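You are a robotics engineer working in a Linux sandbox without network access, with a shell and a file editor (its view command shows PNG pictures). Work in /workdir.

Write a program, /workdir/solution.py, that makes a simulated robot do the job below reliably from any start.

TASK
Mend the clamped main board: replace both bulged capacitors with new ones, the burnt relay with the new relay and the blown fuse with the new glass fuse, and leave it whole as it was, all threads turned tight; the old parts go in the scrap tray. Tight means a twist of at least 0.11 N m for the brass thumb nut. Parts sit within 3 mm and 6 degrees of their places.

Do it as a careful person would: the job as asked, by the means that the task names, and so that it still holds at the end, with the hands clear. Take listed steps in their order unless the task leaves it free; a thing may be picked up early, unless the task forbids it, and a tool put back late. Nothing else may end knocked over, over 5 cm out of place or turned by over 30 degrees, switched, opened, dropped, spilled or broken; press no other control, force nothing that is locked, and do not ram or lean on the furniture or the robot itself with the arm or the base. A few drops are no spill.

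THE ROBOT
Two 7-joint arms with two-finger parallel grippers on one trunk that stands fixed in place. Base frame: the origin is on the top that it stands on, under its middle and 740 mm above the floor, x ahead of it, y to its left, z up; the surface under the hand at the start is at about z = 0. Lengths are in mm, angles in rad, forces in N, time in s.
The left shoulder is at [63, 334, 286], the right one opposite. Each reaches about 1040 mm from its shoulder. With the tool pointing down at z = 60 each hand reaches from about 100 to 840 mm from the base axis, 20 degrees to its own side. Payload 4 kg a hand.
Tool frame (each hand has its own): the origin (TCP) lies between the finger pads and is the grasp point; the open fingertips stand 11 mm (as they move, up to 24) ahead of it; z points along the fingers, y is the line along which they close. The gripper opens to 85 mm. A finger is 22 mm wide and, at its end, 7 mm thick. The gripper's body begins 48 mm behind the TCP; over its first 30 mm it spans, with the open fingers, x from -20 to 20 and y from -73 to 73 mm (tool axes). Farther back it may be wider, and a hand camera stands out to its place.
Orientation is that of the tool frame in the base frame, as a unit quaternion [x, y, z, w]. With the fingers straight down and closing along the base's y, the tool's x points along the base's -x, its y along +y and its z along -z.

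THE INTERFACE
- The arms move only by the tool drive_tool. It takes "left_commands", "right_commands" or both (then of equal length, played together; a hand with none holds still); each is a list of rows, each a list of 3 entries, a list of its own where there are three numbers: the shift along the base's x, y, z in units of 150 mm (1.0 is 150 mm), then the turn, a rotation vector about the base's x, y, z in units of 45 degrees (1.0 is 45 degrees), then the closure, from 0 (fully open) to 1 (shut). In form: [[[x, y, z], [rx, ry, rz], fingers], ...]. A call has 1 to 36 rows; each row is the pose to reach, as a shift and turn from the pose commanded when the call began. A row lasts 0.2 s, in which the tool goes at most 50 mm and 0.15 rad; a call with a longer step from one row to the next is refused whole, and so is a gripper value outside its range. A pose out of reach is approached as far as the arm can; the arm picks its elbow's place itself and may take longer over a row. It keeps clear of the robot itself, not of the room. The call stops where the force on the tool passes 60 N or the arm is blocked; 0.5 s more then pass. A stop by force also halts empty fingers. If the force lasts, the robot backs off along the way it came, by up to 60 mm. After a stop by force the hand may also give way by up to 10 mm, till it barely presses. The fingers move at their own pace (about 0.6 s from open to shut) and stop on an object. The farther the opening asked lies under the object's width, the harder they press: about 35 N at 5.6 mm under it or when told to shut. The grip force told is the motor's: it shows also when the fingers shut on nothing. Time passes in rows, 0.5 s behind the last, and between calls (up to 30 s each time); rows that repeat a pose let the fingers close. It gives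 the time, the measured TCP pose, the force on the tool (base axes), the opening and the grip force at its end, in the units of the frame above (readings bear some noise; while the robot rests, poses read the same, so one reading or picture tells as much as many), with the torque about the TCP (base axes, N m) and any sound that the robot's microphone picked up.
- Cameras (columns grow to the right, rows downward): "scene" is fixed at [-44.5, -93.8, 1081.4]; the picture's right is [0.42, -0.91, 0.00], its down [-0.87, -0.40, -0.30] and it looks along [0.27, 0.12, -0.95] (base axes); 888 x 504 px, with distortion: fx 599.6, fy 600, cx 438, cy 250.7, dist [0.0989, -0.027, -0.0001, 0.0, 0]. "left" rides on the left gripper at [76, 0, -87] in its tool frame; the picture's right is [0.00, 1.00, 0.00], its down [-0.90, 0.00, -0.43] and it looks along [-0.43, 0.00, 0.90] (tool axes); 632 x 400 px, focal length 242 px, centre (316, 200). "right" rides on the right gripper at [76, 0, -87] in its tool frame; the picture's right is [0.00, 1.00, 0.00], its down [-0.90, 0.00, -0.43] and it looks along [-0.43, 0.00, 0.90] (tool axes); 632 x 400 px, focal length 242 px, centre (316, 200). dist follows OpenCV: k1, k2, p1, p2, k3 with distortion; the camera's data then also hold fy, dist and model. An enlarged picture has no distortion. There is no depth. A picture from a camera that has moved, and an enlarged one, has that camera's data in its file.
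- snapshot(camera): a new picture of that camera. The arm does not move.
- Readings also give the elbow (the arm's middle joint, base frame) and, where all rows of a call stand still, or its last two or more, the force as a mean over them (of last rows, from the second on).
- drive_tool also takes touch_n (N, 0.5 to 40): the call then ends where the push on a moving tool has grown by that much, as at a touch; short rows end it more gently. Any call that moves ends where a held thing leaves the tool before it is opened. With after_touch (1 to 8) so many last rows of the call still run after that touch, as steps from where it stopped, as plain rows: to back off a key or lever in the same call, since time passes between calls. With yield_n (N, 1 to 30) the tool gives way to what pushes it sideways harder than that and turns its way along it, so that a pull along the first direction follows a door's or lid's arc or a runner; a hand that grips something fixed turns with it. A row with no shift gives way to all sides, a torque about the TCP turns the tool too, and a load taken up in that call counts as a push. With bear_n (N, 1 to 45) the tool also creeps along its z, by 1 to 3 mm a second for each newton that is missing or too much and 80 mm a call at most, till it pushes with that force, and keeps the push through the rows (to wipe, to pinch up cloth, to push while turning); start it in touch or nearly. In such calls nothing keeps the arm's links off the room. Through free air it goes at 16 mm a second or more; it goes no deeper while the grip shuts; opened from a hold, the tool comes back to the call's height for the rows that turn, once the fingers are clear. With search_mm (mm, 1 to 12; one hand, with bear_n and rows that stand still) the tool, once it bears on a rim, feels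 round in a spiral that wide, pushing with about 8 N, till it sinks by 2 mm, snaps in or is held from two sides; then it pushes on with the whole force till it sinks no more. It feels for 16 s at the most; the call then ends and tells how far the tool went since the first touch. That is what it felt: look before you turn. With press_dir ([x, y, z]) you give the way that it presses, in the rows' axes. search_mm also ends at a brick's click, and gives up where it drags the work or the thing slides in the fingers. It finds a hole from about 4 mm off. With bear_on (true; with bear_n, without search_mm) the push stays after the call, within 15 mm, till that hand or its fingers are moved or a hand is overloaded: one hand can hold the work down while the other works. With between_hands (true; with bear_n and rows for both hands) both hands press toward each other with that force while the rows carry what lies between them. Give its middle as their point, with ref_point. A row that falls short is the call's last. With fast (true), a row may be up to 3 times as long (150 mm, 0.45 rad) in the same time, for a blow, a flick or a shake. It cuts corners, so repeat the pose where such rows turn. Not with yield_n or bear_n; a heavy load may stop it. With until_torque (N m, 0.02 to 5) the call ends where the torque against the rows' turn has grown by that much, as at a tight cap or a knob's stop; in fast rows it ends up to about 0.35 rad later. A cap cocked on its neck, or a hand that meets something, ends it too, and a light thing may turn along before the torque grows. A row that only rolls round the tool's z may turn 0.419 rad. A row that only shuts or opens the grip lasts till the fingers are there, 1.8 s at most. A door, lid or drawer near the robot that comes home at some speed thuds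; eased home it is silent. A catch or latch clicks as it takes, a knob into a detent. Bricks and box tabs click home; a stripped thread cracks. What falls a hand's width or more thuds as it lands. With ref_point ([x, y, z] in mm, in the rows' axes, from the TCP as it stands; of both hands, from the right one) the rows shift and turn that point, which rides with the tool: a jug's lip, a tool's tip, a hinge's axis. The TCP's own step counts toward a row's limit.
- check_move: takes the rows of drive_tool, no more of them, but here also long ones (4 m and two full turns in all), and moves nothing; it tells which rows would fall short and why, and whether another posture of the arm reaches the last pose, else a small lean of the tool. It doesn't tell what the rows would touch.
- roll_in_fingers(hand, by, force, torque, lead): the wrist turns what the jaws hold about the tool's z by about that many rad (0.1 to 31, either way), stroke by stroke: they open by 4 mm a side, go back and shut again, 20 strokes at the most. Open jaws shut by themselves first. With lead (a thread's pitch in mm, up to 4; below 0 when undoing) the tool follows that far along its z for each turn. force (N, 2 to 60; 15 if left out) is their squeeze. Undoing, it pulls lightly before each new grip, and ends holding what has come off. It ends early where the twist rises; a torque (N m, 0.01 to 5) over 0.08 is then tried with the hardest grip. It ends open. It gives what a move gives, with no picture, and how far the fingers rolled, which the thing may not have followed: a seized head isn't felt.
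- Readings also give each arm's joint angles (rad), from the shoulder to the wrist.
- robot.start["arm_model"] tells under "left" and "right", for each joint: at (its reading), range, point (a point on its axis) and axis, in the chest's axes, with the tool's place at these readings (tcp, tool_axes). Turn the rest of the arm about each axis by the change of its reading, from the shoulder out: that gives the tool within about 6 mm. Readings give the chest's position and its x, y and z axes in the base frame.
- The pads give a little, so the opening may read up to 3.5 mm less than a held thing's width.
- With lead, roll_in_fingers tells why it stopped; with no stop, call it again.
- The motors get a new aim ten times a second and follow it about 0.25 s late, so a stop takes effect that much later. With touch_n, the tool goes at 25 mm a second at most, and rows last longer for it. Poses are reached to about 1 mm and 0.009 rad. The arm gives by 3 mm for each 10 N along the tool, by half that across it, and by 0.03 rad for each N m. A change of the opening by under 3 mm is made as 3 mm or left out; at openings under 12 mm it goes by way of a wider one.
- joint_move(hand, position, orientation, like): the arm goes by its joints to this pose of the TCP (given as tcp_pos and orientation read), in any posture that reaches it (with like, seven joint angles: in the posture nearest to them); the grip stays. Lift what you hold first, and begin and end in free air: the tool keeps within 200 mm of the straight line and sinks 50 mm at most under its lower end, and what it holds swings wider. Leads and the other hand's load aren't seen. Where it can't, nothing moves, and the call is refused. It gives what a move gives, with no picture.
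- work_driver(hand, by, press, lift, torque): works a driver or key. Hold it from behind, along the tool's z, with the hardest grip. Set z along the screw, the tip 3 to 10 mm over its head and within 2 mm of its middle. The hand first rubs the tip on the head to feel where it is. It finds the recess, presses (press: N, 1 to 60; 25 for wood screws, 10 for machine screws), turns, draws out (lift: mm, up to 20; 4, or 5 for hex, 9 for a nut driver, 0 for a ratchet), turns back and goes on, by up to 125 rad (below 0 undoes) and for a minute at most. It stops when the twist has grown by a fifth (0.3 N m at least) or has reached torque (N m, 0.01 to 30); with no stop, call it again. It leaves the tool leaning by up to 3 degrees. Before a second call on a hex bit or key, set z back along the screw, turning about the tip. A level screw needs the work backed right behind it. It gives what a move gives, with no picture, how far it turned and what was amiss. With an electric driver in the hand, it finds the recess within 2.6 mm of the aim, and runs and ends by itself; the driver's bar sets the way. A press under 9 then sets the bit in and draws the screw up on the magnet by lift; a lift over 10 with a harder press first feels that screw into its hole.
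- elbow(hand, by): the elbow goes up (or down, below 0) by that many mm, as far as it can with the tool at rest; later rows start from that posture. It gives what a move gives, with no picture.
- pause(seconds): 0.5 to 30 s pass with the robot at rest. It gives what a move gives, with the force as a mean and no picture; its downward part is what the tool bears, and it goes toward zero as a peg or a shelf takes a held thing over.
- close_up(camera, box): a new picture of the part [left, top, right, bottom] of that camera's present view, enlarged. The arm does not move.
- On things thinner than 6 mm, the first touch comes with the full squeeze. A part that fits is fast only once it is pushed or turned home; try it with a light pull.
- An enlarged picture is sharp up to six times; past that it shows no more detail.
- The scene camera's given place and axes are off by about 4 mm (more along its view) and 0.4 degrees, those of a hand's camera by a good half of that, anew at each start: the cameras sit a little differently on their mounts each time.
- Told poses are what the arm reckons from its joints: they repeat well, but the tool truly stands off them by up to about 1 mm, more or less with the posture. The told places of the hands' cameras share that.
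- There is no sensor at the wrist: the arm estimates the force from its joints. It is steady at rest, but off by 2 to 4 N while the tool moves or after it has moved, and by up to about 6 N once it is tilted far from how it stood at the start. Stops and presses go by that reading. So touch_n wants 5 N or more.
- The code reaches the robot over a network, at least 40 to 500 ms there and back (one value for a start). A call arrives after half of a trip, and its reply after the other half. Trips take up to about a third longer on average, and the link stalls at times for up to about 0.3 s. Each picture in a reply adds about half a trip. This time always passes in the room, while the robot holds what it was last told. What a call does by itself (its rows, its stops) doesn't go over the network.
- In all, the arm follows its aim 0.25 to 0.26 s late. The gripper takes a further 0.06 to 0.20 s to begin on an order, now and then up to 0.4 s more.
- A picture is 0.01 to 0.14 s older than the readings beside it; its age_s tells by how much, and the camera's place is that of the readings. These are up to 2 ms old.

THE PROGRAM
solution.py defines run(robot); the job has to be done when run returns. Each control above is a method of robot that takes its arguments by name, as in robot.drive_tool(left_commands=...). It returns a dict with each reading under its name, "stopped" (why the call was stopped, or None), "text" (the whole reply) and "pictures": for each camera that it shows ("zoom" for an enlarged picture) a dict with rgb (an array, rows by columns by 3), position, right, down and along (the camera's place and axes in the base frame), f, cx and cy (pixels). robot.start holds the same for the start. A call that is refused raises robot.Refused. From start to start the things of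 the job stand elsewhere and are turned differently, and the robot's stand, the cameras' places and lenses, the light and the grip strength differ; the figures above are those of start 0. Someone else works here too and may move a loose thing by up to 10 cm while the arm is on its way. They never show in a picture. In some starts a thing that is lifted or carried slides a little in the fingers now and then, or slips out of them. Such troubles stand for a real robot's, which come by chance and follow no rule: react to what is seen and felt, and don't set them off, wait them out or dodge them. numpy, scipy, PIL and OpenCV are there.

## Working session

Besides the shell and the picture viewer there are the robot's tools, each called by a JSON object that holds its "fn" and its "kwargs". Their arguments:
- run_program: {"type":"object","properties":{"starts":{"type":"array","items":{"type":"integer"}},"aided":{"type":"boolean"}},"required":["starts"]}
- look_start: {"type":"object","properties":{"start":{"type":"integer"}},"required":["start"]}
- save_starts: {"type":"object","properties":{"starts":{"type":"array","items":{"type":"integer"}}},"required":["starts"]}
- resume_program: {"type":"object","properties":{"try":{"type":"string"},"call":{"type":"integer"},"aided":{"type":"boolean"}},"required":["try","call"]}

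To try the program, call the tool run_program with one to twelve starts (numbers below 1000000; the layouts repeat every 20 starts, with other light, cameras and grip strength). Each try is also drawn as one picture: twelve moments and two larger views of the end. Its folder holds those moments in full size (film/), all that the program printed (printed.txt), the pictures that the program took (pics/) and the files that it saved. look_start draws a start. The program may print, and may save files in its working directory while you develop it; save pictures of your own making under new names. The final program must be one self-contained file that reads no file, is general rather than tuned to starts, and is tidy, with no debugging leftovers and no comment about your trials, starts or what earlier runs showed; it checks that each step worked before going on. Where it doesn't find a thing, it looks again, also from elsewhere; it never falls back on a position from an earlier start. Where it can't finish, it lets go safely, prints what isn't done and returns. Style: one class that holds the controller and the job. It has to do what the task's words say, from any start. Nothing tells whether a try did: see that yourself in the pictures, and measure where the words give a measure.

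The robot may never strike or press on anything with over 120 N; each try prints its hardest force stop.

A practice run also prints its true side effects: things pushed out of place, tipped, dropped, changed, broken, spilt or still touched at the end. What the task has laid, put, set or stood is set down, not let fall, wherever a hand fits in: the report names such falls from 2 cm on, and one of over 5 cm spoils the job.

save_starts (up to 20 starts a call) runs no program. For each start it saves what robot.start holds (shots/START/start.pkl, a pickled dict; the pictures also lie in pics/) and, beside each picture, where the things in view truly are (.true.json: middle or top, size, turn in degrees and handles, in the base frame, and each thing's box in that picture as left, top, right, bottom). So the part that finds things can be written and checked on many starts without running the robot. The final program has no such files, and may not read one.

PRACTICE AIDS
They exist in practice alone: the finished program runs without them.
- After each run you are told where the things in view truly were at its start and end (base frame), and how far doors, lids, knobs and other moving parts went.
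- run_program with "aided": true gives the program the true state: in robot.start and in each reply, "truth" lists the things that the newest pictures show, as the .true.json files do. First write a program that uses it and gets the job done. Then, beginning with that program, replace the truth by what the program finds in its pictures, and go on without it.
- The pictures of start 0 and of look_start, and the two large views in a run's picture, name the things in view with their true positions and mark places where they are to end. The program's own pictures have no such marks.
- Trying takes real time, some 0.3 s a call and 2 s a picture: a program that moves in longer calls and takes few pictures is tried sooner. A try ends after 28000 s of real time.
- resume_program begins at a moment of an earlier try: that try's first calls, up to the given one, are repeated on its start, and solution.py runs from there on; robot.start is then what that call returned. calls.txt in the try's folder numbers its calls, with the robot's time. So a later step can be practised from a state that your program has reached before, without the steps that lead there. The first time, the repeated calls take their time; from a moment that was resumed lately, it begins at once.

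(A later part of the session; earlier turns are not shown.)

```bash
cd /workdir && cat src/p2_vision.py
```

```text
    # ---------------------------------------------------------------- pictures

    @staticmethod
    def told_camera(picture):
        axes = np.c_[picture["right"], picture["down"], picture["along"]]
        return pose(picture["position"], Rotation.from_matrix(axes).as_matrix())

    @staticmethod
    def tones_of(rgb):
        """log(red / green), log(blue / green) and log(green) of each pixel."""
        red, green, blue = np.log(blur(rgb.astype(np.float32), 0.8) + 6).transpose(2, 0, 1)
        return np.dstack([red - green, blue - green, green])

    def colour_cast(self, picture):
        tones = self.tones_of(picture["rgb"])
        grey = (norm(tones[..., :2]) < 0.25) & (tones[..., 2] > 4) & (tones[..., 2] < 5.4)
        return np.float32([*np.median(tones[grey, :2], axis=0), 0])

    def view_of(self, camera, picture):
        told = self.told_camera(picture)
        return {"camera": camera, "rgb": picture["rgb"], "tones": self.tones_of(picture["rgb"]) - self.cast[camera],
                "told": told, "dist": picture.get("dist"),
                "pose": told @ self.mount_error.get(camera, np.eye(4)),
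                "focal": np.array([picture["f"], picture.get("fy", picture["f"])], float),
                "centre": np.array([picture["cx"], picture["cy"]], float)}

    def look(self, camera):
        return self.view_of(camera, self.call("snapshot", camera=camera)["pictures"][camera])

    def enlarge(self, camera, points, margin=1.15):
        """An enlarged picture of some points from where the camera stands, or None if they are out of view."""
        whole = self.view_of(camera, self.robot.start["pictures"][camera])
        if camera in OTHER:
            whole["pose"] = self.tool(camera) @ self.mount[camera] @ self.mount_error[camera]
        size = np.array(whole["rgb"].shape[1::-1], float)
        pixels = self.project(whole, points)
        middle = (pixels.min(axis=0) + pixels.max(axis=0)) / 2
        if (middle < 0).any() or (middle > size).any():
            return None
        half = size / 2 * np.clip((np.ptp(pixels, axis=0) / size).max() * margin, 1 / 6, 1)
        middle = np.clip(middle, half, size - half)
        box = [int(round(value)) for value in (*(middle - half), *(middle + half))]
        return self.view_of(camera, self.call("close_up", camera=camera, box=box)["pictures"]["zoom"])

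    @staticmethod
    def project(view, points):
        local = (np.asarray(points, float) - view["pose"][:3, 3]) @ view["pose"][:3, :3]
        flat = local[..., :2] / np.maximum(local[..., 2:], 1e-3)
        if view["dist"] is not None:
            square = np.minimum((flat ** 2).sum(axis=-1, keepdims=True), 1.5)
            flat = flat * (1 + view["dist"][0] * square + view["dist"][1] * square ** 2)
        return view["centre"] + view["focal"] * flat

    @staticmethod
    def rays(view, pixels):
        """The directions in which a camera sees some pixels."""
        flat = bent = (np.asarray(pixels, float) - view["centre"]) / view["focal"]
        for _ in range(0 if view["dist"] is None else 4):
            square = (flat ** 2).sum(axis=-1, keepdims=True)
            flat = bent / (1 + view["dist"][0] * square + view["dist"][1] * square ** 2)
        return unit(np.concatenate([flat, np.ones_like(flat[..., :1])], axis=-1) @ view["pose"][:3, :3].T)

    @staticmethod
    def coloured(tones, colour):
        """How far, from 0 to 1, some tones show a colour."""
        hue, spread, faint, full, washed = COLOURS[colour]
        along, across = np.moveaxis(tones[..., :2] @ turn("z", hue)[:2, :2].astype(np.float32), -1, 0)
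        along = along - (1.8 + spread / 8) * np.maximum(np.abs(across) - 0.03 - along * spread / 57, 0)
        along /= 1 - washed * np.clip((tones[..., 2] - 5.3) / 0.2, 0, 1)
        return np.clip((along - faint) / (full - faint), 0, 1)

    # ---------------------------------------------------------------- the board and the cameras

    def board_guesses(self, views, step=5.0):
        """Frames at which the views show the board's pattern, the likeliest first."""
        spots = lattice(np.arange(-100, 950, step), np.arange(-800, 800, step))
        local = lattice(np.arange(-220, 221, step), np.arange(-220, 221, step))
        plans = [np.max([sample(self.coloured(view["tones"], colour), self.project(view, spots + [0, 0, height]))
                         for view in views], axis=0) for colour, height, _ in BOARD_PATTERN]
        found = []
        for heading in range(0, 360, 10):
            x, y, _ = np.moveaxis(carry(turn("z", -heading), local), -1, 0)
            scores = 0
            for plan, (_, _, patches) in zip(plans, BOARD_PATTERN):
                kernel = np.zeros(x.shape, np.float32)
                for x0, x1, y0, y1, weight in patches:
                    kernel[(x > x0) & (x < x1) & (y > y0) & (y < y1)] = weight
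                scores = scores + cv2.filter2D(plan, -1, kernel, borderType=cv2.BORDER_CONSTANT)
            for _ in range(3):
                best = np.unravel_index(scores.argmax(), scores.shape)
                found.append((scores[best], shift(*spots[best]) @ turn("z", heading)))
                scores[norm(spots - spots[best]) < 150] = -np.inf
        guesses = []
        for _, frame in sorted(found, key=lambda each: -each[0]):
            if all(norm(frame[:3, 3] - other[:3, 3]) > 60 for other in guesses):
                guesses.append(frame)
        return guesses

    def dark_spots(self, view, top, step=0.4):
        """Small dark spots in the plane of a frame, in that frame."""
        xs, ys = np.arange(-100, 100, step), np.arange(-140, 140, step)
        grey = sample(view["tones"][..., 2] + 10, self.project(view, carry(top, lattice(xs, ys))))
        depth = blur(cv2.morphologyEx(grey, cv2.MORPH_BLACKHAT, np.ones((13, 13))), 2)
        sharp = blur(grey, 5) - blur(grey, 2)
        rows, columns = np.nonzero((sharp == cv2.dilate(sharp, np.ones((9, 9)))) & (sharp > 0.06) & (depth > 0.2))
        near = np.arange(-5, 6)
        spots = []
        for row, column in zip(rows, columns):
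            weights = np.maximum(sharp[row - 5:row + 6, column - 5:column + 6] - 0.3 * sharp[row, column], 0)
            if weights.shape == (11, 11):
                offset = np.array([near @ weights.sum(axis=1), near @ weights.sum(axis=0)]) / weights.sum()
                spots.append((xs[row], ys[column]) + step * offset)
        return np.reshape(spots, (-1, 2))

    @staticmethod
    def grow_grid(spots, seed):
        """The spots that form a square grid with the seed, and their places in it."""
        around = spots[np.argsort(norm(spots - seed))[1:5]] - seed
        if np.abs(norm(around / DOT_PITCH) - 1).max() > 0.3 or norm(around.sum(axis=0)) > 1.5:
            return spots[:0], spots[:0]
        across = around[np.argmax(around[:, 0])]
        along = around[np.argmax(around @ (-across[1], across[0]))]
        places = (spots - seed) @ np.linalg.pinv([across, along])
        for reach in (1, 2, 4, 7, 12, 21):
            fits = (norm(places - places.round()) < 0.16) & (np.abs(places).max(axis=1) < reach + 0.5)
            mapping = cv2.findHomography(spots[fits], places[fits].round())[0] if fits.sum() > 6 else None
            if mapping is None:
                return spots[:0], spots[:0]
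            places = cv2.perspectiveTransform(spots[None], mapping)[0]
        fits = norm(places - places.round()) < 0.09
        return spots[fits], places[fits].round()

    def read_dots(self, view, cover):
        """The dots of a cover that lies about there: their points on it and their pixels; None if too few show."""
        height = BODIES["cover"][3]
        top = cover @ shift(z=height)
        spots = self.dark_spots(view, top) if view else ()
        if len(spots) < 30:
            return None
        spots, places = max((self.grow_grid(spots, seed) for seed in spots[np.argsort(norm(spots))[:150:3]]),
                            key=lambda grid: len(grid[0]))
        best = (29, None, None)
        for places in (places, places @ [[0, 1], [-1, 0]]):
            for corner in product(range(-21, 2), repeat=2):
                points = (places - corner - (2.5, 10)) * DOT_PITCH
                inside = (np.abs(points) < DOT_PITCH * (3, 10.5)).all(axis=1)
                if inside.sum() > best[0]:
                    points = points * np.sign((points * spots)[inside].sum())
                    score = inside.sum() - norm((points - spots)[inside]).mean() / 500
                    best = max(best, (score, points[inside], spots[inside]), key=lambda each: each[0])
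        _, points, spots = best
        if points is None:
            return None
        return np.c_[points, np.full(len(points), height)], self.project(view, carry(top, np.c_[spots, 0 * spots[:, 0]]))

    def calibrate(self, hand, sightings, cover):
        """Finds how the camera sits on its mount from (view, dots) of the cover, and returns the cover's frame."""
        spread = np.r_[[2.0] * 3, [0.004] * 3, 50, 50, 1, np.tile([0.35] * 3 + [0.0008] * 3, len(sightings))]

        def parts(values):
            values = values * spread
            return twist(values[:6]), cover @ twist([*values[6:8], 0, 0, 0, values[8]]), values[9:].reshape(-1, 6)

        def errors(values):
            mount_error, frame, wobbles = parts(values)
            misses = [(self.project({**view, "pose": view["told"] @ twist(wobble) @ mount_error}, carry(frame, points))
                       - pixels).ravel() for (view, (points, pixels)), wobble in zip(sightings, wobbles)]
            return np.concatenate([*misses, values])

        self.mount_error[hand], frame, _ = parts(least_squares(errors, np.zeros(len(spread))).x)
        return frame

    def place_leaflet(self, views):
        """Finds the leaflet that leans behind the board by its bright outline, and makes it an obstacle."""
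        half, length, lean = LEAFLET
        rim = [((0, y, z), (0, 0, inward)) for y in np.linspace(10 - half, half - 10, 24)
               for z, inward in ((0, 1), (length, -1))]
        rim += [((0, side * half, z), (0, -side, 0)) for z in np.linspace(10, length - 10, 18) for side in (1, -1)]
        points, inward = np.array(rim).swapaxes(0, 1)
        best = np.array([215.0, 0.0, 0.0])
        for band, steps, counts in ((9, (8, 10, 3), (11, 22, 8)), (5, (2, 2.5, 0.7), (6, 6, 6))):
            tries = best + np.array(list(product(*(np.arange(-count, count + 1) for count in counts)))) * steps
            feet = np.array([self.board @ shift(x, y) @ turn("z", heading) for x, y, heading in tries])
            scores = 0
            for view in views:
                bright = blur(view["tones"][..., 2], band / 7)
                inner, outer = (sample(bright, self.project(view, carry(feet @ turn("y", lean), points + step * inward)))
                                for step in (band, -band))
                scores += np.where(np.minimum(inner, outer) > 3.9, np.clip(inner - outer, -0.1, 0.25), 0).sum(axis=1)
            best, foot = tries[scores.argmax()], feet[scores.argmax()]
        self.solids["leaflet"] = [solid(foot @ turn("y", lean), -5, 8, -half - 3, half + 3, 0, length + 3),
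                                  solid(foot, 0, 193, -half - 3, half + 3, 0, 4),
                                  solid(foot, 60, 193, -half - 3, half + 3, 0, 110)]

    # ---------------------------------------------------------------- fitting shapes to pictures

    def edges_of(self, view, kind, frame):
        """Points on the edges that a thing shows in a view, their outward normals in the picture, and which of
        them have the thing's colour on the inside (1) or outside (-1)."""
        eye = carry(inverse(frame), view["pose"][:3, 3])
        loops = []
        for corners, facing, side in SHAPES[kind]:
            if facing is None or unit(eye - corners.mean(axis=0)) @ facing > 0.2:
                pixels = self.project(view, carry(frame, corners))
                order = cv2.convexHull(pixels.astype(np.float32), returnPoints=False)[:, 0]
                corners, pixels = corners[[*order, order[0]]], pixels[[*order, order[0]]]
                strides = np.diff(pixels, axis=0)
                lengths = np.r_[0, np.cumsum(norm(strides))]
                count = int(np.clip(norm(np.diff(corners, axis=0)).sum() / 1.3, 12, 120))
                marks = (np.arange(count) + 0.5) * lengths[-1] / count
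                points = np.stack([np.interp(marks, lengths, column) for column in corners.T], axis=1)
                normals = unit(strides[np.searchsorted(lengths, marks) - 1] @ [[0, -1], [1, 0]])
                loops.append((points, normals, np.full(count, side)))
        points, normals, sides = (np.concatenate(each) for each in zip(*loops))
        if kind == "capacitor":
            sides = sides * ((points[:, 0] > -8.7) | (sides < 0))
        return points, normals, sides

    def seek_edges(self, view, kind, frame, reach):
        """For each edge point: how far out along its normal the picture has an edge, and how clear that is."""
        points, normals, sides = self.edges_of(view, kind, frame)
        world = carry(frame, points)
        pixels = self.project(view, world)
        scale = view["focal"][0] / norm(world.mean(axis=0) - view["pose"][:3, 3])
        step = max(reach * scale / 10, 0.45)
        offsets = np.arange(-13, 14) * step
        across = pixels[:, None] + offsets[:, None] * normals[:, None]
        strips = [across + aside * scale * normals[:, None, ::-1] * [1, -1] for aside in (-0.4, 0, 0.4)]
        tones = np.mean([sample(view["tones"], strip) for strip in strips], axis=0)
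        change = norm((tones[:, 3:-1] + tones[:, 4:] - tones[:, :-4] - tones[:, 1:-3]) * [1, 1, 0.5])
        strength = change / (change + 0.5)
        if kind in COLOURS:
            colour = self.coloured(tones, kind)
            drop = (colour[:, :-4] + colour[:, 1:-3] - colour[:, 3:-1] - colour[:, 4:]) / 2
            strength *= np.where(sides[:, None], 0.55 + 0.45 * sides[:, None] * drop, 0.8)
        best = 1 + (strength * np.exp(-0.5 * (offsets[2:-2] / (10 * step)) ** 2))[:, 1:-1].argmax(axis=1)
        rows = np.arange(len(best))
        near = np.clip(best[:, None] + np.arange(-2, 3), 0, 22)
        weights = change[rows[:, None], near] ** 3 + 1e-9
        found = (offsets[2:-2][near] * weights).sum(axis=1) / weights.sum(axis=1)
        size = np.array(view["rgb"].shape[1::-1])
        inside = ((across[:, [0, -1]] > 1) & (across[:, [0, -1]] < size - 2)).all(axis=(1, 2))
        return world, normals / scale, found / scale, strength[rows, best] * inside

    def fit(self, views, kind, start, basis, spread, reaches=(4, 2.5, 1.5, 1, 0.7)):
        """Moves a thing till its edges lie on those of the views; returns its frame and the share that agrees.

        It shifts along and turns about the axes of the basis; spread tells how far it is likely to (mm, degrees).
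        """
        spread = np.array(spread) * [1, 1, 1, *[np.pi / 180] * 3]
        values = np.zeros(6)
        for reach in reaches:
            frame = basis @ twist(values * spread) @ inverse(basis) @ start
            nudges = [basis @ twist(six) @ inverse(basis) for six in np.diag(spread) / 100]
            slopes, misses, clarity = [], [], []
            for view in views:
                world, normals, found, strength = self.seek_edges(view, kind, frame, reach)
                moved = self.project(view, carry(np.array(nudges), world)) - self.project(view, world)
                slopes.append(100 * (moved * normals).sum(axis=2).T)
                misses.append(found)
                clarity.append(strength)
            slopes, misses, clarity = (np.concatenate(each) for each in (slopes, misses, clarity))
            step = np.zeros(6)
            for tolerance in reach * np.array([0.6, 0.4, 0.25, 0.2, 0.2]):
                agree = 1 / (1 + ((misses - slopes @ step) / tolerance) ** 2)
                weights = clarity ** 2 * agree ** 2 / (0.15 + 0.15 * reach) ** 2
                step = np.linalg.solve(slopes.T * weights @ slopes + np.eye(6), slopes.T * weights @ misses - values)
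            values += step
        support = np.minimum(clarity / 0.35, 1) * np.exp(-0.5 * ((misses - slopes @ step) / (0.4 * reach)) ** 2)
        return basis @ twist(values * spread) @ inverse(basis) @ start, support.mean()

    def patch(self, view, kind, middle, count=112):
        """A small picture of a thing's colour round a point: the eye, the rays, the colour and where that counts."""
        eye, (half_x, half_y, _, height) = view["pose"][:3, 3], BODIES[kind]
        reach = 1.1 * norm([half_x, half_y, height / 2]) + 6
        right = unit(np.cross(view["pose"][:3, 1], middle - eye))
        offsets = np.linspace(-reach, reach, count)
        points = middle + offsets[:, None] * right + offsets[:, None, None] * unit(np.cross(middle - eye, right))
        pixels = self.project(view, points)
        radius = 0.4 * norm(pixels[0, 1] - pixels[0, 0])
        colour = sample(blur(self.coloured(view["tones"], kind), radius), pixels)
        counts = sample((view["rgb"].min(axis=2) < 245).astype(np.float32), pixels)
        return eye, (points - eye).astype(np.float32), colour, counts

    @staticmethod
    def render(kind, frame, eye, rays):
        """Where a thing shows its colour along some rays."""
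        half_x, half_y, radius, height = BODIES[kind]
        ox, oy, oz = carry(inverse(frame), eye).astype(np.float32)
        dx, dy, dz = np.moveaxis(rays @ frame[:3, :3].astype(np.float32) + 1e-6, -1, 0)

        def between(origin, way, low, high):
            first, second = (low - origin) / way, (high - origin) / way
            return np.minimum(first, second), np.maximum(first, second)

        def through(radius):
            square = dx ** 2 + dy ** 2
            nearest = -(ox * dx + oy * dy) / square
            half = np.sqrt(np.maximum(radius ** 2 - (ox + nearest * dx) ** 2 - (oy + nearest * dy) ** 2, 0) / square)
            return nearest - half, nearest + half

        if kind == "nut":
            spans = [np.array([through(outer), between(oz, dz, low, height)]) for outer, low in
                     ((radius, COLLAR[1]), (COLLAR[0], 0))]
            return np.max([span[:, 0].max(axis=0) < span[:, 1].min(axis=0) for span in spans], axis=0).astype(np.float32)
        if radius == half_x:
            side, leave = through(radius)
        else:
            (in_x, out_x), (in_y, out_y) = between(ox, dx, -half_x, half_x), between(oy, dy, -half_y, half_y)
            side, leave = np.maximum(in_x, in_y), np.minimum(out_x, out_y)
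        end, far_end = between(oz, dz, 0, height)
        enter = np.maximum(side, end)
        x, y, z = ox + enter * dx, oy + enter * dy, oz + enter * dz
        top, colour = (end > side) & (oz > height), (enter < np.minimum(leave, far_end)).astype(np.float32)
        if kind == "capacitor":
            white = cv2.remap(SLEEVE, 2 * z - 0.5, np.degrees(np.arctan2(y, x)) - 0.5, cv2.INTER_LINEAR,
                              borderMode=cv2.BORDER_WRAP)
            colour *= 1 - np.where(end > side, np.where(top, np.hypot(x, y) < 9.1, 0.3), white)
        if kind == "relay":
            colour *= ~(top & (x < -4.6) & (np.abs(y) < 0.67 * (x + 11.2)))
        return colour

    def mismatch(self, patches, kind, frame, softness=1.0):
        return np.concatenate([(blur((self.render(kind, frame, eye, rays) - colour) * counts, softness)
                                [::2, ::2]).ravel() for eye, rays, colour, counts in patches])

    def match(self, patches, kind, start, basis, spread, softnesses=(4, 4, 2.5, 2.5, 1.5, 1.5, 1, 1)):
        """Moves a thing till it covers its colour in the patches; basis and spread are as for fit."""
        spread = np.array(spread) * [1, 1, 1, *[np.pi / 180] * 3]
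        size = norm(BODIES[kind]) / 50
        steps = np.array([0.4 * size] * 3 + [0.03] * 3) / spread

        def errors(values, softness):
            return self.mismatch(patches, kind, basis @ twist(values * spread) @ inverse(basis) @ start, softness)

        values = np.zeros(6)
        for softness in softnesses:
            slopes = np.array([(errors(values + nudge, softness) - errors(values - nudge, softness)) / (2 * step)
                               for nudge, step in zip(np.diag(steps), steps)])
            values -= np.linalg.solve(slopes @ slopes.T + np.eye(6) / 8, slopes @ errors(values, softness) + values / 8)
        return basis @ twist(values * spread) @ inverse(basis) @ start

    def overlap(self, patches, kind, frame):
        """How well, up to 1, a thing covers its colour in the patch where it does so least."""
        shares = []
        for eye, rays, colour, counts in patches:
            shown = self.render(kind, frame, eye, rays)
            near = cv2.dilate(shown, np.ones((15, 15))) * counts
            shares.append((np.minimum(shown, colour) * near).sum() / max((np.maximum(shown, colour) * near).sum(), 200))
        return min(shares)

    def likeliest(self, patches, kind, frames):
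        return sorted(frames, key=lambda frame: norm(self.mismatch(patches, kind, frame)))

    def best_pose(self, views, kind, middle):
        """Of all the ways that a thing may rest round a point, the one that suits the views best, and how well."""
        patches = [self.patch(view, kind, middle) for view in views]
        rests, loose = [np.eye(4)], (5, 5, 4 if len(views) > 1 else 1, 6, 6, 20)
        if kind in ("tray", "foam"):
            middle, loose = np.array([*middle[:2], BODIES[kind][3] / 2]), (15, 15, 0.02, 0.02, 0.02, 20)
        if kind == "capacitor":
            rests = [turn("x", tilt) @ turn("z", roll) for tilt in (0, 90, 180) for roll in range(0, 360, 30)]
        if kind == "relay":
            rests = [turn("x", tilt) @ turn("z", roll) for tilt in (0, 90, 180) for roll in range(0, 360, 90)]
        if kind == "nut":
            rests.append(turn("x", 90))
        centred = shift(z=-BODIES[kind][3] / 2)
        frames = self.likeliest(patches, kind, [shift(*middle) @ turn("z", heading) @ rest @ centred
                                                for rest in rests for heading in range(0, 360, 20)])
        frames = [self.match(patches, kind, frame, shift(*middle), loose, (4, 3, 2)) for frame in frames[:5]]
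        frame = self.likeliest(patches, kind, frames)[0] @ inverse(centred)
        turns = [np.eye(4)]
        if kind == "capacitor":
            turns = [turn("x", tilt) @ turn("z", roll) for tilt in (0, 180) for roll in range(0, 360, 12)]
        if kind == "relay":
            turns = [turn("y", tilt) @ turn("z", roll) for tilt in range(0, 360, 90) for roll in (0, 180)]
        if kind == "nut":
            turns.append(turn("x", 180))
        frames = self.likeliest(patches, kind, [frame @ each @ centred for each in turns])
        frames = [self.match(patches, kind, frame, shift(*middle), loose, (2, 1.5, 1, 1)) for frame in frames[:8]]
        frame = self.likeliest(patches, kind, frames)[0]
        if kind == "nut" and abs(frame[2, 2]) > 0.8:
            fits = [self.fit(views, kind, each, shift(*middle), (1, 1, 1, 3, 3, 1), (1.5, 1, 0.7)) for each in frames]
            frame = max(fits, key=lambda each: each[1])[0]
        return frame, self.overlap(patches, kind, frame)
```

```bash
cd /workdir && cat src/p2x_finding.py
```

```text
    # ---------------------------------------------------------------- finding things

    def view_from(self, hand, target, distance, headings=range(0, 360, 45), slants=(14, 30, 0), skip=()):
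        """Moves a hand's camera to a clear sight of a point, preferring the earlier slants; tells whether it could."""
        sight, eye = turn("y", -14)[:3, 2], self.mount[hand][:3, 3]
        ways = list(product(headings, enumerate(slants), (distance, 0.8 * distance, 1.25 * distance)))
        tools = np.array([shift(*target) @ turn("z", heading) @ turn("y", 14 - slant) @ DOWN
                          @ shift(*-(eye + far * sight)) for heading, (_, slant), far in ways])
        lines = np.linspace(carry(tools, [eye])[:, 0], target, 40, axis=1)
        spread = np.broadcast_to(np.linspace(14, 4, 40)[:, None], lines.shape[:2] + (1,))
        room = self.gaps(np.concatenate([lines, spread], axis=2), skip, self.body(OTHER[hand]))
        room = np.where(norm(lines - target) > 22, room, FAR).min(axis=1)
        options = [(0.7 * rank + (far != distance) + max(0, 4 - gap) / 3, [tool])
                   for (_, (rank, _), far), tool, gap in zip(ways, tools, room) if gap > -5]
        try:
            self.approach(hand, options, slack=8)
        except NoWay:
            return False
        return True

    def blobs(self, view, kind):
        """The rays toward patches of a thing's colour, and the solid angles that these fill."""
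        mask = (blur(self.coloured(view["tones"], kind), 1) > 0.45).astype(np.uint8)
        size = 1 + 2 * int(view["focal"][0] / 150)
        _, _, stats, centres = cv2.connectedComponentsWithStats(
            cv2.morphologyEx(mask, cv2.MORPH_CLOSE, np.ones((size, size))))
        large = np.flatnonzero(stats[1:, cv2.CC_STAT_AREA] >= 10) + 1
        rays = self.rays(view, centres[large])
        return rays, stats[large, cv2.CC_STAT_AREA] / view["focal"].prod() * (rays @ view["pose"][:3, 2]) ** 3

    def lookalikes(self, name):
        """The middle and the size of each other thing that has this one's colour and lies at a known place."""
        hue = COLOURS[kind_of(name)][0]
        return [(middle_of(other, frame), max(BODIES[kind_of(other)][0], BODIES[kind_of(other)][3] / 2))
                for other, frame in self.things.items() if other != name and other not in self.astray
                and kind_of(other) in COLOURS and abs(COLOURS[kind_of(other)][0] - hue) < 25]

    def spots_of(self, view, name):
        """Where the view shows patches of a thing's colour and size, at places where such a thing may lie."""
        kind, eye = kind_of(name), view["pose"][:3, 3]
        half_x, half_y, _, height = BODIES[kind]
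        area, rise = 2 * half_x * max(height, 2 * half_y), min(half_y, height / 2)
        unlikely = ("leaflet", "trunk", "next bench", "walls", "tall parts", "studs")
        likely = [each for each in (*self.solids, *self.things) if each not in unlikely]
        spots = []
        for ray, filled in zip(*self.blobs(view, kind)):
            line = np.c_[eye + np.outer(np.arange(40, 1500, 3), ray), np.full(487, rise)]
            steps = np.flatnonzero(self.gaps(line, [*unlikely, name]) < 0)
            if len(steps) and self.gaps(line[:steps[0] + 1] * [1, 1, 1, 0], likely).min() > -12:
                spot = line[steps[0], :3]
                x, y, _ = carry(inverse(self.board), spot)
                known = any(norm(np.cross(ray, middle - eye)) < size + 2 and norm(middle - spot) < 2 * size + rise
                            for middle, size in self.lookalikes(name))
                if 0.25 < filled * norm(spot - eye) ** 2 / area < 2.2 and x > -350 and y < 400 and not known:
                    spots.append(spot)
        return spots

    @staticmethod
    def levelled(name, frame):
        """A thing's pose put flat on the bench, if that is nearly how it lies."""
        flat = squared(name, frame, UP)
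        drop = lowest(name, flat)
        return shift(z=-drop) @ flat if abs(drop) < 2 and norm(difference(frame, flat)[1]) < 0.26 else frame

    def examine(self, name, spot):
        """Looks at a spot from several sides; the pose of the thing if that is what lies there, else None."""
        kind = kind_of(name)
        half_x, _, _, height = BODIES[kind]
        large = half_x > 30
        for hand in [hand for hand in (RIGHT, LEFT) if not self.held[hand]]:
            self.work_with(hand)
            views, weights, pull = [], np.eye(3) / 100, spot / 100
            for heading in (0, 120, 240):
                if len(views) == 1 + (not large) + (kind == "relay"):
                    break
                if not self.view_from(hand, spot, 190 + half_x, heading + np.array([0, 25, -25, 50, -50]),
                                      (14, 30) if large else (32, 20, 8), [name]):
                    continue
                view = self.enlarge(hand, spot + (max(half_x, height / 2) + 22) * np.vstack([np.eye(3), -np.eye(3)]))
                (rays, filled), eye = self.blobs(view, kind), view["pose"][:3, 3]
                if not len(rays):
                    break
                ray = rays[np.argmax(filled / (1 + (norm(np.cross(rays, spot - eye)) / half_x) ** 4))]
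                across = np.eye(3) - np.outer(ray, ray)
                views, weights, pull = views + [view], weights + across, pull + across @ eye
                spot = np.linalg.solve(weights, pull)
            else:
                if not views:
                    continue
            if not views:
                return None
            frame, share = self.best_pose(views, kind, spot)
            known = any(norm(middle_of(name, frame) - middle) < 0.7 * size for middle, size in self.lookalikes(name))
            return self.levelled(name, frame) if share > (0.78 if large else 0.62) and not known else None
        return None

    def search(self, name):
        """Finds a thing: first in what the cameras show as they stand, then from places round where it last was."""
        self.astray.add(name)
        last = middle_of(name, self.things[name]) if name in self.things else carry(self.board, (0, -200, 0))
        stations = carry(self.board, [(x, y, 20) for x in (-110, 110) for y in (-400, -220, -40, 140, 290)])
        stations = [None, last * [1, 1, 0] + [0, 0, 30], *sorted(stations, key=lambda station: norm(station - last))]
        seen = []
        for station in stations:
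            hands = [hand for hand in (RIGHT, LEFT) if not self.held[hand]]
            if station is None:
                cameras = [*hands, "scene"]
            else:
                cameras = next(([hand] for hand in hands if self.work_with(hand) or self.view_from(hand, station, 280)), [])
            for view in [self.look(camera) for camera in cameras]:
                if name == "cover":
                    frames = (self.cover_in(view, self.things[name]),)
                else:
                    spots = sorted(self.spots_of(view, name), key=lambda spot: norm(spot - last))
                    spots = [spot for spot in spots if all(norm(spot - other) > 20 for other in seen)]
                    seen += spots
                    frames = (self.examine(name, spot) for spot in spots)
                for frame in frames:
                    if frame is not None:
                        self.things[name] = frame
                        return self.astray.remove(name)
        raise RuntimeError(f"the {name} is nowhere to be seen")

    def cover_in(self, view, guess, least=121):
        """The cover's pose from its dots, or None if fewer than so many show."""
        dots = self.read_dots(view, guess)
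        if dots is None or len(dots[0]) < least:
            return None
        top = guess @ shift(z=BODIES["cover"][3])
        points, spread = dots[0] - (0, 0, BODIES["cover"][3]), np.array([20, 20, 20, 0.1, 0.1, 0.3])
        six = least_squares(lambda six: np.r_[(self.project(view, carry(top @ twist(six), points)) - dots[1]).ravel(),
                                              six / spread / 10], np.zeros(6), x_scale=spread).x
        return top @ twist(six) @ shift(z=-BODIES["cover"][3])

    def glance(self, hand, name):
        """Checks on a thing from where the hand stands and corrects its pose; tells whether it is still there."""
        kind, frame = kind_of(name), self.things[name]
        if name in self.fitted and name in self.seats:
            self.things[name] = frame = self.bias[hand] @ self.seats[name]
            if kind != "fuse":
                return True
        view = self.enlarge(hand, corners_of(name, frame, 8))
        basis, spread = shift(*middle_of(name, frame)), (3, 3, 0.3, 0.7, 0.7, 6)
        if view is None:
            return False
        if kind == "cover":
            frame = self.cover_in(view, frame, 60)
            found = frame is not None
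        elif kind == "fuse":
            frame, share = self.fit([view], kind, frame, basis, (1.5, 1.5, 0.2, 0.3, 0.3, 1), (2.5, 1.5, 1, 0.7, 0.5))
            found = share > 0.35
        else:
            patches = [self.patch(view, kind, basis[:3, 3])]
            frame = self.match(patches, kind, frame, basis, spread)
            found = self.overlap(patches, kind, frame) > 0.68
        if found:
            self.things[name] = frame
        return found

    def measure_hold(self, hand):
        """Measures how a part sits between the fingers."""
        name, grip = self.held[hand]
        kind, tool = kind_of(name), self.tool(hand)
        if name in self.worn and kind != "fuse":
            return
        frame = tool @ grip
        view = self.enlarge(hand, corners_of(name, frame, 4), 1)
        if kind == "cover":
            seen = self.cover_in(view, frame, 40)
            frame = frame if seen is None else seen
        else:
            across = tool[:3, 1]
            along = frame[:3, 2] if abs(grip[1, 2]) < 0.7 else frame[:3, 0]
            basis = pose(middle_of(name, frame), np.c_[np.cross(across, along), across, along])
            spread = (2, 0.3, 2, 0.5, 5, 5 if kind == "capacitor" else 0.5)
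            frame = self.fit([view], kind, frame, basis, spread, (2.5, 1.5, 1, 0.7, 0.5))[0]
        self.held[hand] = name, inverse(tool) @ frame

    def sight_in_hand(self, looker, frame, name):
        """The pose of a part whose top faces a hand's camera, from about that frame."""
        kind = kind_of(name)
        view = self.enlarge(looker, corners_of(name, frame, 6))
        basis = frame @ shift(z=BODIES[kind][3] / 2)
        patches = [self.patch(view, kind, basis[:3, 3])]
        rolls = (0, 180) if kind == "relay" else (0,)
        frames = [self.match(patches, kind, frame @ turn("z", roll), basis, (2, 2, 1, 1.5, 1.5, 2)) for roll in rolls]
        return self.likeliest(patches, kind, frames)[0]

    def find_holes(self, hand, kind, seat, step=0.1):
        """A socket's frame as the hand's camera sees it."""
        view = self.enlarge(hand, carry(seat, rings(16, 12, 0, 0)))
        offsets = np.arange(-60, 61) * step
        size = tuple(int(side / step) // 2 * 2 + 1 for side in HOLES[kind][::-1])
        scores = 0
        for x, y in PINS[kind]:
            tones = sample(view["tones"], self.project(view, carry(seat, lattice(x + offsets, y + offsets))))
            bright = np.ascontiguousarray(tones[..., 2] + tones[..., 0])
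            scores += cv2.blur(bright, (size[0] + 10, size[1] + 10)) - cv2.blur(bright, size)
        scores = scores[35:-35, 35:-35]
        row, column = np.unravel_index(scores.argmax(), scores.shape)
        return seat @ shift(offsets[35 + row], offsets[35 + column]) if scores.max() > 0.05 * len(PINS[kind]) else seat

    def find_bulged(self):
        """The names of the two capacitors whose tops are most stained."""
        names = [name for name in self.seats if kind_of(name) == "capacitor"]
        tops = np.array([carry(self.seats[name], lattice(range(-5, 6), range(-5, 6), 41)) for name in names])
        self.work_with(RIGHT)
        for heading in range(0, 360, 90):
            if self.view_from(RIGHT, tops.mean(axis=(0, 1, 2)), 200, (heading, heading + 30, heading - 30)):
                view = self.enlarge(RIGHT, tops.reshape(-1, 3), 1.5)
                tones = np.array([sample(view["tones"], self.project(view, top)).mean(axis=(0, 1)) for top in tops])
                stain = tones[:, 0] - tones[:, 1]
                if np.median(stain) - stain.min() > 0.25:
                    return [name for name, value in zip(names, stain) if value > stain.min()]
        raise RuntimeError("no two capacitors look bulged")

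    def tray_spots(self):
        """Spots (crowding, point) on the tray's floor."""
        for _ in range(2):
            tray = self.things["tray"]
            views = [self.enlarge(camera, corners_of("tray", tray, 10)) for camera in ("scene", *OTHER)]
            floor = carry(tray, lattice(np.arange(-72, 73, 3), np.arange(-57, 58, 3), 10))
            free = np.max([sample(self.coloured(view["tones"], "tray"), self.project(view, floor))
                           for view in views if view], axis=0) > 0.4
            if free.mean() > 0.6:
                break
            self.search("tray")
        room = 3 * cv2.distanceTransform(np.pad(free, 1).astype(np.uint8), cv2.DIST_L2, 3)[1:-1, 1:-1]
        return [(max(0, 32 - room[row, column]) / 4, floor[row, column] - (0, 0, 6))
                for row in range(10, 39, 7) for column in (10, 19, 28)]
```

```bash
cd /workdir && cat src/p3_handling.py
```

```text
    # ---------------------------------------------------------------- grips

    @staticmethod
    def top_grips(name, frame, depth=None, headings=(90, -90)):
        """Grips (cost, pose) from a standing part's top, with the fingertips so deep below it."""
        half_x, _, _, height = BODIES[kind_of(name)]
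        above = height - (depth or TOP_GRIP[kind_of(name)]) + fingertip(2 * half_x)
        return [(0.0, frame @ shift(z=above) @ turn("z", heading) @ DOWN) for heading in headings]

    def foot_grips(self, name, frame):
        """Grips that leave a part's top free for the other hand, with the camera toward the pins."""
        kind, axis = kind_of(name), frame[:3, 2]
        half_x, _, radius, height = BODIES[kind]
        if axis[2] < -0.9:
            return self.top_grips(name, frame @ shift(z=height) @ turn("x", 180), FOOT_GRIP[kind])
        across = unit(np.cross(UP, axis))
        if not radius:
            across = frame[:3, 0] * np.sign(frame[:3, 0] @ across)
        if abs(axis[2]) > 0.5 or abs(across[2]) > 0.5:
            return []
        base = pose(carry(frame, (0, 0, FOOT_GRIP[kind] - 11)), np.c_[-axis, across, np.cross(across, axis)])
        leans = [(0, 0), (15, 0)] + [(30, 0), *product((0, 15), (14, -14))] * bool(radius)
        return [self.leaning_grip(name, frame, base, -pitch, roll) for pitch, roll in leans]

    def middle_grips(self, name, frame, axis=0):
        """Grips across the middle of a loose part; a box is taken across the given one of its level axes."""
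        half_x, _, radius, _ = BODIES[kind_of(name)]
        if radius != half_x:
            across = frame[:3, [i for i in range(3) if i != np.abs(frame[2, :3]).argmax()][axis]]
            acrosses, leans = [across, -across], product((0, 20, -20, 40, -40), [0])
        elif abs(frame[2, 2]) > 0.7:
            acrosses = [(frame @ turn("z", heading))[:3, 0] for heading in range(0, 360, 30)]
            leans = product((0, 20, -20), [0])
        else:
            across = unit(np.cross(UP, frame[:3, 2]))
            acrosses, leans = [across, -across], [(40, 0), (-40, 0), *product((0, 20, -20), (0, 14, -14))]
        grips = []
        for across, (pitch, roll) in product(acrosses, leans):
            ahead = unit(np.cross(UP, across))
            base = pose(middle_of(name, frame), np.c_[ahead, across, np.cross(ahead, across)])
            grips.append(self.leaning_grip(name, frame, base, pitch, roll))
        return grips

    @staticmethod
    def leaning_grip(name, frame, base, pitch, roll):
        """A grip (cost, pose) that leans away from the base pose and goes as deep as the part's support allows."""
        width, depth = width_of(name, frame, base[:3, 1]), width_of(name, frame, base[:3, 2]) / 2
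        reach = depth - min(2.2, depth / 3) - np.abs(np.sin(np.radians([roll, pitch]))) @ (width / 2 + 13, 11)
        tool = base @ turn("x", roll) @ shift(z=min(reach, 9)) @ turn("y", pitch) @ shift(z=-fingertip(width))
        return abs(pitch) / 20 + abs(roll) / 7, tool

    def fuse_grips(self, name, frame):
        """Slanted grips, so that only a corner of each finger dips between the clips; the camera is on top."""
        centre, grips = middle_of(name, frame), []
        dip = 3.5 if name in self.fitted else 2.2
        for side, pitch, roll in product((1, -1), (45, 38), (0, 7, -7, 14, -14)):
            along = side * frame[:3, 2]
            across = unit(np.cross(-UP, along))
            base = pose(centre, np.c_[along, across, np.cross(along, across)]) @ turn("x", roll)
            slope = np.tan(np.radians(pitch))
            tool = base @ shift(x=3.7 * (slope - 1 / slope), z=dip) @ turn("y", pitch) @ shift(x=11, z=-fingertip(6))
            grips.append(((45 - pitch + abs(roll)) / 7, tool))
        return grips

    def nut_grips(self, name, frame):
        """Grips that come as nearly from a nut's top as its pose allows."""
        if frame[2, 2] > 0.9:
            return self.top_grips(name, frame, headings=range(0, 360, 30))
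        return [(cost + np.degrees(np.arccos(np.clip(-tool[:3, 2] @ frame[:3, 2], -1, 1))) / 8, tool)
                for cost, tool in self.middle_grips(name, frame)]

    def any_grips(self, name, frame):
        if kind_of(name) == "fuse":
            return self.fuse_grips(name, frame)
        if kind_of(name) == "nut":
            return self.nut_grips(name, frame)
        return self.top_grips(name, frame) if frame[2, 2] > 0.9 else self.middle_grips(name, frame)

    def crosswise_grips(self, name, frame):
        return self.middle_grips(name, frame, 1)

    # ---------------------------------------------------------------- taking

    def rest(self, hand):
        """Takes an arm up and outward, out of the other's way."""
        if np.abs(self.joints(hand)[1:6] - RESTING).max() < 0.1:
            return
        shape = np.vstack([self.hand_shape(self.opening(hand)), self.load_shape(hand)])
        others = self.body(OTHER[hand])
        for outward in (0.45, 0.25, 0.1, -0.05, -0.2):
            joints = np.array([[-outward, *RESTING, np.clip(self.joints(hand)[6], -2, 2)]])
            gap, tools = self.arm_gaps(hand, joints, shape, others)
            if min(gap[0], self.gaps(self.placed(shape, tools), others=others).min()) > 4:
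                if self.travel(hand, joints[0]):
                    return
        raise RuntimeError(f"the {hand} arm has no free way up")

    def work_with(self, hand):
        self.rest(OTHER[hand])

    def holder(self, name):
        return next((hand for hand in OTHER if self.held[hand] and self.held[hand][0] == name), None)

    @staticmethod
    def from_above(grips, height=HOVER):
        return [(cost, [shift(z=height) @ tool, tool]) for cost, tool in grips]

    def may_brush(self, name):
        """The obstacles that are no obstacles to fingers round this thing."""
        return [name, *{"fuse": ["clips", "spare clips"], "nut": ["studs"]}.get(kind_of(name), []) * (name in self.fitted)]

    def can_reach(self, hand, grips, width, skip):
        """Whether the hand can get to one of the grips, once the other hand is out of its way."""
        column = self.body(OTHER[hand])[:5]
        return any(self.postures(hand, self.from_above(grips), width, skip, column, batches=3))

    def pick_up(self, name, hands, *styles):
        """Takes a thing with the first of the hands that can, in the first style of grip that leaves room.

        A style lists grips for a name and a pose. Returns the hand, or None if no grip is in reach.
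        """
        if name in self.astray:
            self.search(name)
        frame = self.things[name]
        for margin, style, hand in product((9, 6) if kind_of(name) == "fuse" else (12, 6), styles, hands):
            grips = style(name, frame)
            opening = width_of(name, frame, grips[0][1][:3, 1]) + margin if grips else None
            if grips and self.can_reach(hand, grips, opening, self.may_brush(name)):
                self.take(hand, name, style, opening)
                return hand
        return None

    def get_hold_of(self, name, hands=(RIGHT, LEFT)):
        """The hand that holds a thing, after picking it up if need be."""
        styles = [self.any_grips] + [self.crosswise_grips] * (kind_of(name) == "relay" and name not in self.fitted)
        hand = self.holder(name) or self.pick_up(name, hands, *styles)
        if not hand:
            self.astray |= {name} - self.fitted
            raise RuntimeError(f"no hand can get at the {name}")
        return hand

    def reach_for(self, hand, name, style, opening):
        """Brings the open fingers round a thing, looking again on the way."""
        self.work_with(hand)
        self.set_fingers(hand, opening)
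        for _ in range(3):
            options = self.from_above(style(name, self.things[name]))
            planned = self.approach(hand, options, skip=self.may_brush(name))[1]
            if not self.glance(hand, name):
                self.astray.add(name)
                raise RuntimeError(f"the {name} is no longer where it was")
            tool = min((tool for _, tool in style(name, self.things[name])), key=lambda tool: self.apart(tool, planned))
            if self.apart(tool, planned) < 8:
                self.glide(hand, shift(z=HOVER) @ tool)
                self.glide(hand, shift(z=24) @ tool)
                self.drive(hand, tool, pace=5, touch_n=12)
                if self.now["stopped"]:
                    break
                return self.settle(hand, tool, within=0.4)
        self.astray |= {name} - self.fitted
        raise RuntimeError(f"the {hand} hand could not get round the {name}")

    def close_on(self, hand, name, frame):
        """Shuts the fingers and takes the part on, if they stop at its width."""
        before, across = self.opening(hand), np.array([0.0, 1.0, 0.0])
        grip = squared(name, inverse(self.tool(hand)) @ frame, across)
        self.set_fingers(hand, 0)
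        if not -4.5 < self.opening(hand) - width_of(name, grip, across) < 2:
            closed_to = self.opening(hand)
            self.set_fingers(hand, before)
            self.astray |= {name} - self.fitted - {self.held[OTHER[hand]] and self.held[OTHER[hand]][0]}
            raise RuntimeError(f"the {hand} hand closed to {closed_to} mm on the {name}")
        self.things.pop(name, None)
        self.held[hand] = name, shift(y=-middle_of(name, grip)[1]) @ grip
        self.grip_width[hand] = self.opening(hand)

    def take(self, hand, name, style, opening):
        """Picks a thing up, or pulls it out, and measures how it sits in the fingers."""
        self.reach_for(hand, name, style, opening)
        self.close_on(hand, name, self.things[name])
        self.fitted.discard(name)
        self.move_by(hand, z=COVER_LIFT, pace=3.5)
        if name != "cover":
            self.glide(hand, shift(z=HOVER - COVER_LIFT) @ self.aim[hand])
            self.measure_hold(hand)

    # ---------------------------------------------------------------- putting

    def put(self, hand, places):
        """Sets the held thing down at the best of the places (cost, pose) and draws the hand back."""
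        name, grip = self.held[hand]
        opening = self.grip_width[hand] + 12
        options = self.from_above([(cost, frame @ inverse(grip)) for cost, frame in places])
        planned = self.approach(hand, options, opening)[1]
        self.measure_hold(hand)
        slid = lowest(name, planned @ grip) - lowest(name, planned @ self.held[hand][1])
        tool = shift(z=max(slid, -0.5)) @ planned
        self.glide(hand, shift(z=16) @ tool)
        self.drive(hand, tool, pace=4, touch_n=8)
        self.release(hand, opening)

    def release(self, hand, opening):
        self.let_go(hand)
        self.set_fingers(hand, opening)
        self.glide(hand, shift(z=HOVER) @ self.tool(hand))

    def clear_places(self, name, resting, near, headings):
        """Places (cost, pose) on the open bench for a thing that rests as in the given pose, the best first."""
        centre = middle_of(name, resting)
        level = shift(-centre[0], -centre[1], 0.6 - lowest(name, resting)) @ resting
        spots = carry(self.board, [(x, y, 0) for x in range(-160, 400, 30) for y in range(-570, 330, 30)])
        ways = list(product(spots[(spots[:, 0] > 130) & (spots[:, 0] < 600)], headings))
        frames = np.array([shift(*spot) @ turn("z", heading) @ level for spot, heading in ways])
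        balls = self.placed(self.part_shape(name), frames)
        columns = np.vstack([self.body(hand)[:2] for hand in OTHER])
        room = self.gaps(balls + [0, 0, 0, 20], ["bench", name], columns).min(axis=1)
        costs = np.array([norm(spot[:2] - near[:2]) / 150 + abs(heading) / 180 for spot, heading in ways])
        costs += np.maximum(0, 35 - room) / 20
        for other, frame in self.things.items():
            if other != name and frame[2, 3] < 30:
                costs += np.maximum(0, 110 - norm(balls[:, :, :2] - frame[:2, 3]).min(axis=1)) / 25
        return [(costs[i], frames[i]) for i in np.argsort(costs) if room[i] > 3]

    def put_aside(self, hand, resting):
        """Sets the held thing on a clear spot of the bench, any way round, resting as in the given pose."""
        name = self.held[hand][0]
        self.put(hand, self.clear_places(name, resting, self.tool(hand)[:3, 3], (0, 45, -45, 90, -90, 180))[:200])

    def lay(self, hand, spots, fault):
        """Lays the held part on one of the spots (cost, point), with the slant of the hand that has the least fault."""
        name, grip = self.held[hand]
        places = []
        for heading, slant, roll in product(range(0, 360, 45), (0, 25, 40, 50, 60), (0, 180)):
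            tool = turn("z", heading) @ turn("y", slant) @ turn("z", roll) @ DOWN
            tips = carry(tool, [(x, 0, fingertip(self.grip_width[hand])) for x in (-11, 11)])
            floor = min(lowest(name, tool @ grip) - 0.8, tips[:, 2].min() - 2.2)
            frame = shift(*-middle_of(name, tool @ grip)[:2], -floor) @ tool @ grip
            places += [(cost + fault(frame), shift(*spot) @ frame) for cost, spot in spots]
        self.put(hand, places)

    def clear_spots(self, hand):
        """Spots (cost, point) on the open bench for the small part that a hand holds."""
        places = self.clear_places(self.held[hand][0], np.eye(4), self.tool(hand)[:3, 3], [0])
        return [(cost, frame[:3, 3] * (1, 1, 0)) for cost, frame in places[:25]]

    def scrap(self, name):
        """Pulls a worn part out and lays it in the tray."""
        self.worn.add(name)
        hand = self.get_hold_of(name, (LEFT, RIGHT))
        self.lay(hand, self.tray_spots(), lambda frame: middle_of(name, frame)[2] / 4)

    # ---------------------------------------------------------------- turning a part upright

    def fetch(self, name):
        """Gets a new part into a hand, held by its top; returns that hand."""
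        for _ in range(4):
            hand = self.holder(name)
            if hand and self.held[hand][1][2, 2] < -0.95:
                return hand
            if hand:
                self.lay_in_the_open(hand)
            giver = self.pick_up(name, (RIGHT, LEFT), self.foot_grips)
            if giver:
                self.hand_over(giver)
            else:
                self.get_hold_of(name)
        raise RuntimeError(f"no hand gets the {name} by its top")

    def lay_in_the_open(self, hand):
        """Lays the held part flat where a hand can take it by its foot."""
        name = self.held[hand][0]
        self.lay(hand, self.clear_spots(hand), lambda frame: middle_of(name, frame)[2] / 2 + 8 * abs(frame[2, 2]))
        self.astray.add(name)

    def hand_over(self, giver):
        """One hand holds a part out by its foot, and the other takes it by its top."""
        name, taker = self.held[giver][0], OTHER[giver]
        kind = kind_of(name)
        opening = 2 * BODIES[kind][0] + 12
        self.set_fingers(taker, opening)
        self.meet(giver, opening)
        self.measure_hold(giver)
        frame = self.tool(giver) @ self.held[giver][1]
        for _ in range(2):
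            frame = self.sight_in_hand(taker, frame, name)
            tool = min((tool for _, tool in self.top_grips(name, frame)),
                       key=lambda tool: self.apart(tool, self.tool(taker)))
            self.glide(taker, tool @ shift(z=-TOP_GRIP[kind] - 12))
        self.drive(taker, tool, pace=4, touch_n=12)
        if self.now["stopped"]:
            raise RuntimeError(f"the {taker} hand could not get round the {name}")
        self.settle(taker, tool, within=0.4)
        self.close_on(taker, name, frame)
        self.held[giver] = None
        self.set_fingers(giver, opening)
        self.glide(giver, self.tool(giver) @ shift(z=-HOVER))
        self.measure_hold(taker)

    def meet(self, giver, opening):
        """Brings both hands to a place where one can take the other's part; low down if possible."""
        (name, grip), taker = self.held[giver], OTHER[giver]
        slant = np.degrees(np.arccos(grip[2, 2]))
        here, meetings = self.tool(giver)[:3, 3], []
        spots = [(cost, *frame[:2, 3], z) for cost, frame in self.clear_places(name, np.eye(4), here, [0])[:60]
                 for z in (75, 110, 150, 200)]
        spots += [(3.0, *carry(self.board, (x, y, z))) for x, y, z in product((0, 60), (-200, -100, 0), (170, 230))]
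        for _ in range(700):
            cost, x, y, z = spots[self.random.integers(len(spots))]
            lean = self.random.uniform(-20, 20) - (180 - slant) / 2
            tool = turn("z", self.random.uniform(0, 360)) @ turn("x", self.random.normal(0, 12)) @ turn("y", lean) @ DOWN
            tool = shift(*((x, y, z) - middle_of(name, tool @ grip))) @ tool
            meetings.append((cost + z / 40, tool))

        def takings(tool):
            return [(0.0, [top @ shift(z=-HOVER), top]) for _, top in self.top_grips(name, tool @ grip)]

        def in_reach(tool):
            tracks = np.array([poses for _, poses in takings(tool)])
            span = norm(carry(tracks, [(0, 0, -309)])[:, :, 0] - self.arms[taker]["points"][1])
            return 260 < span.min() and span.max() < 715

        options = [(cost, [tool, tool @ shift(z=-HOVER)]) for cost, tool in meetings if in_reach(tool)]
        tried = set()
        for index, giving, _ in self.postures(giver, options, opening, slack=10, batches=20):
            if index in tried:
                continue
            tried.add(index)
            body = self.body(giver, giving)
            for _, taking, _ in self.postures(taker, takings(options[index][1][0]), opening,
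                                              others=body[body[:, 3] > 12], slack=3):
                if self.travel(giver, giving) and self.travel(taker, taking):
                    return
                break
        raise RuntimeError(f"the hands find no place to pass the {name}")
```

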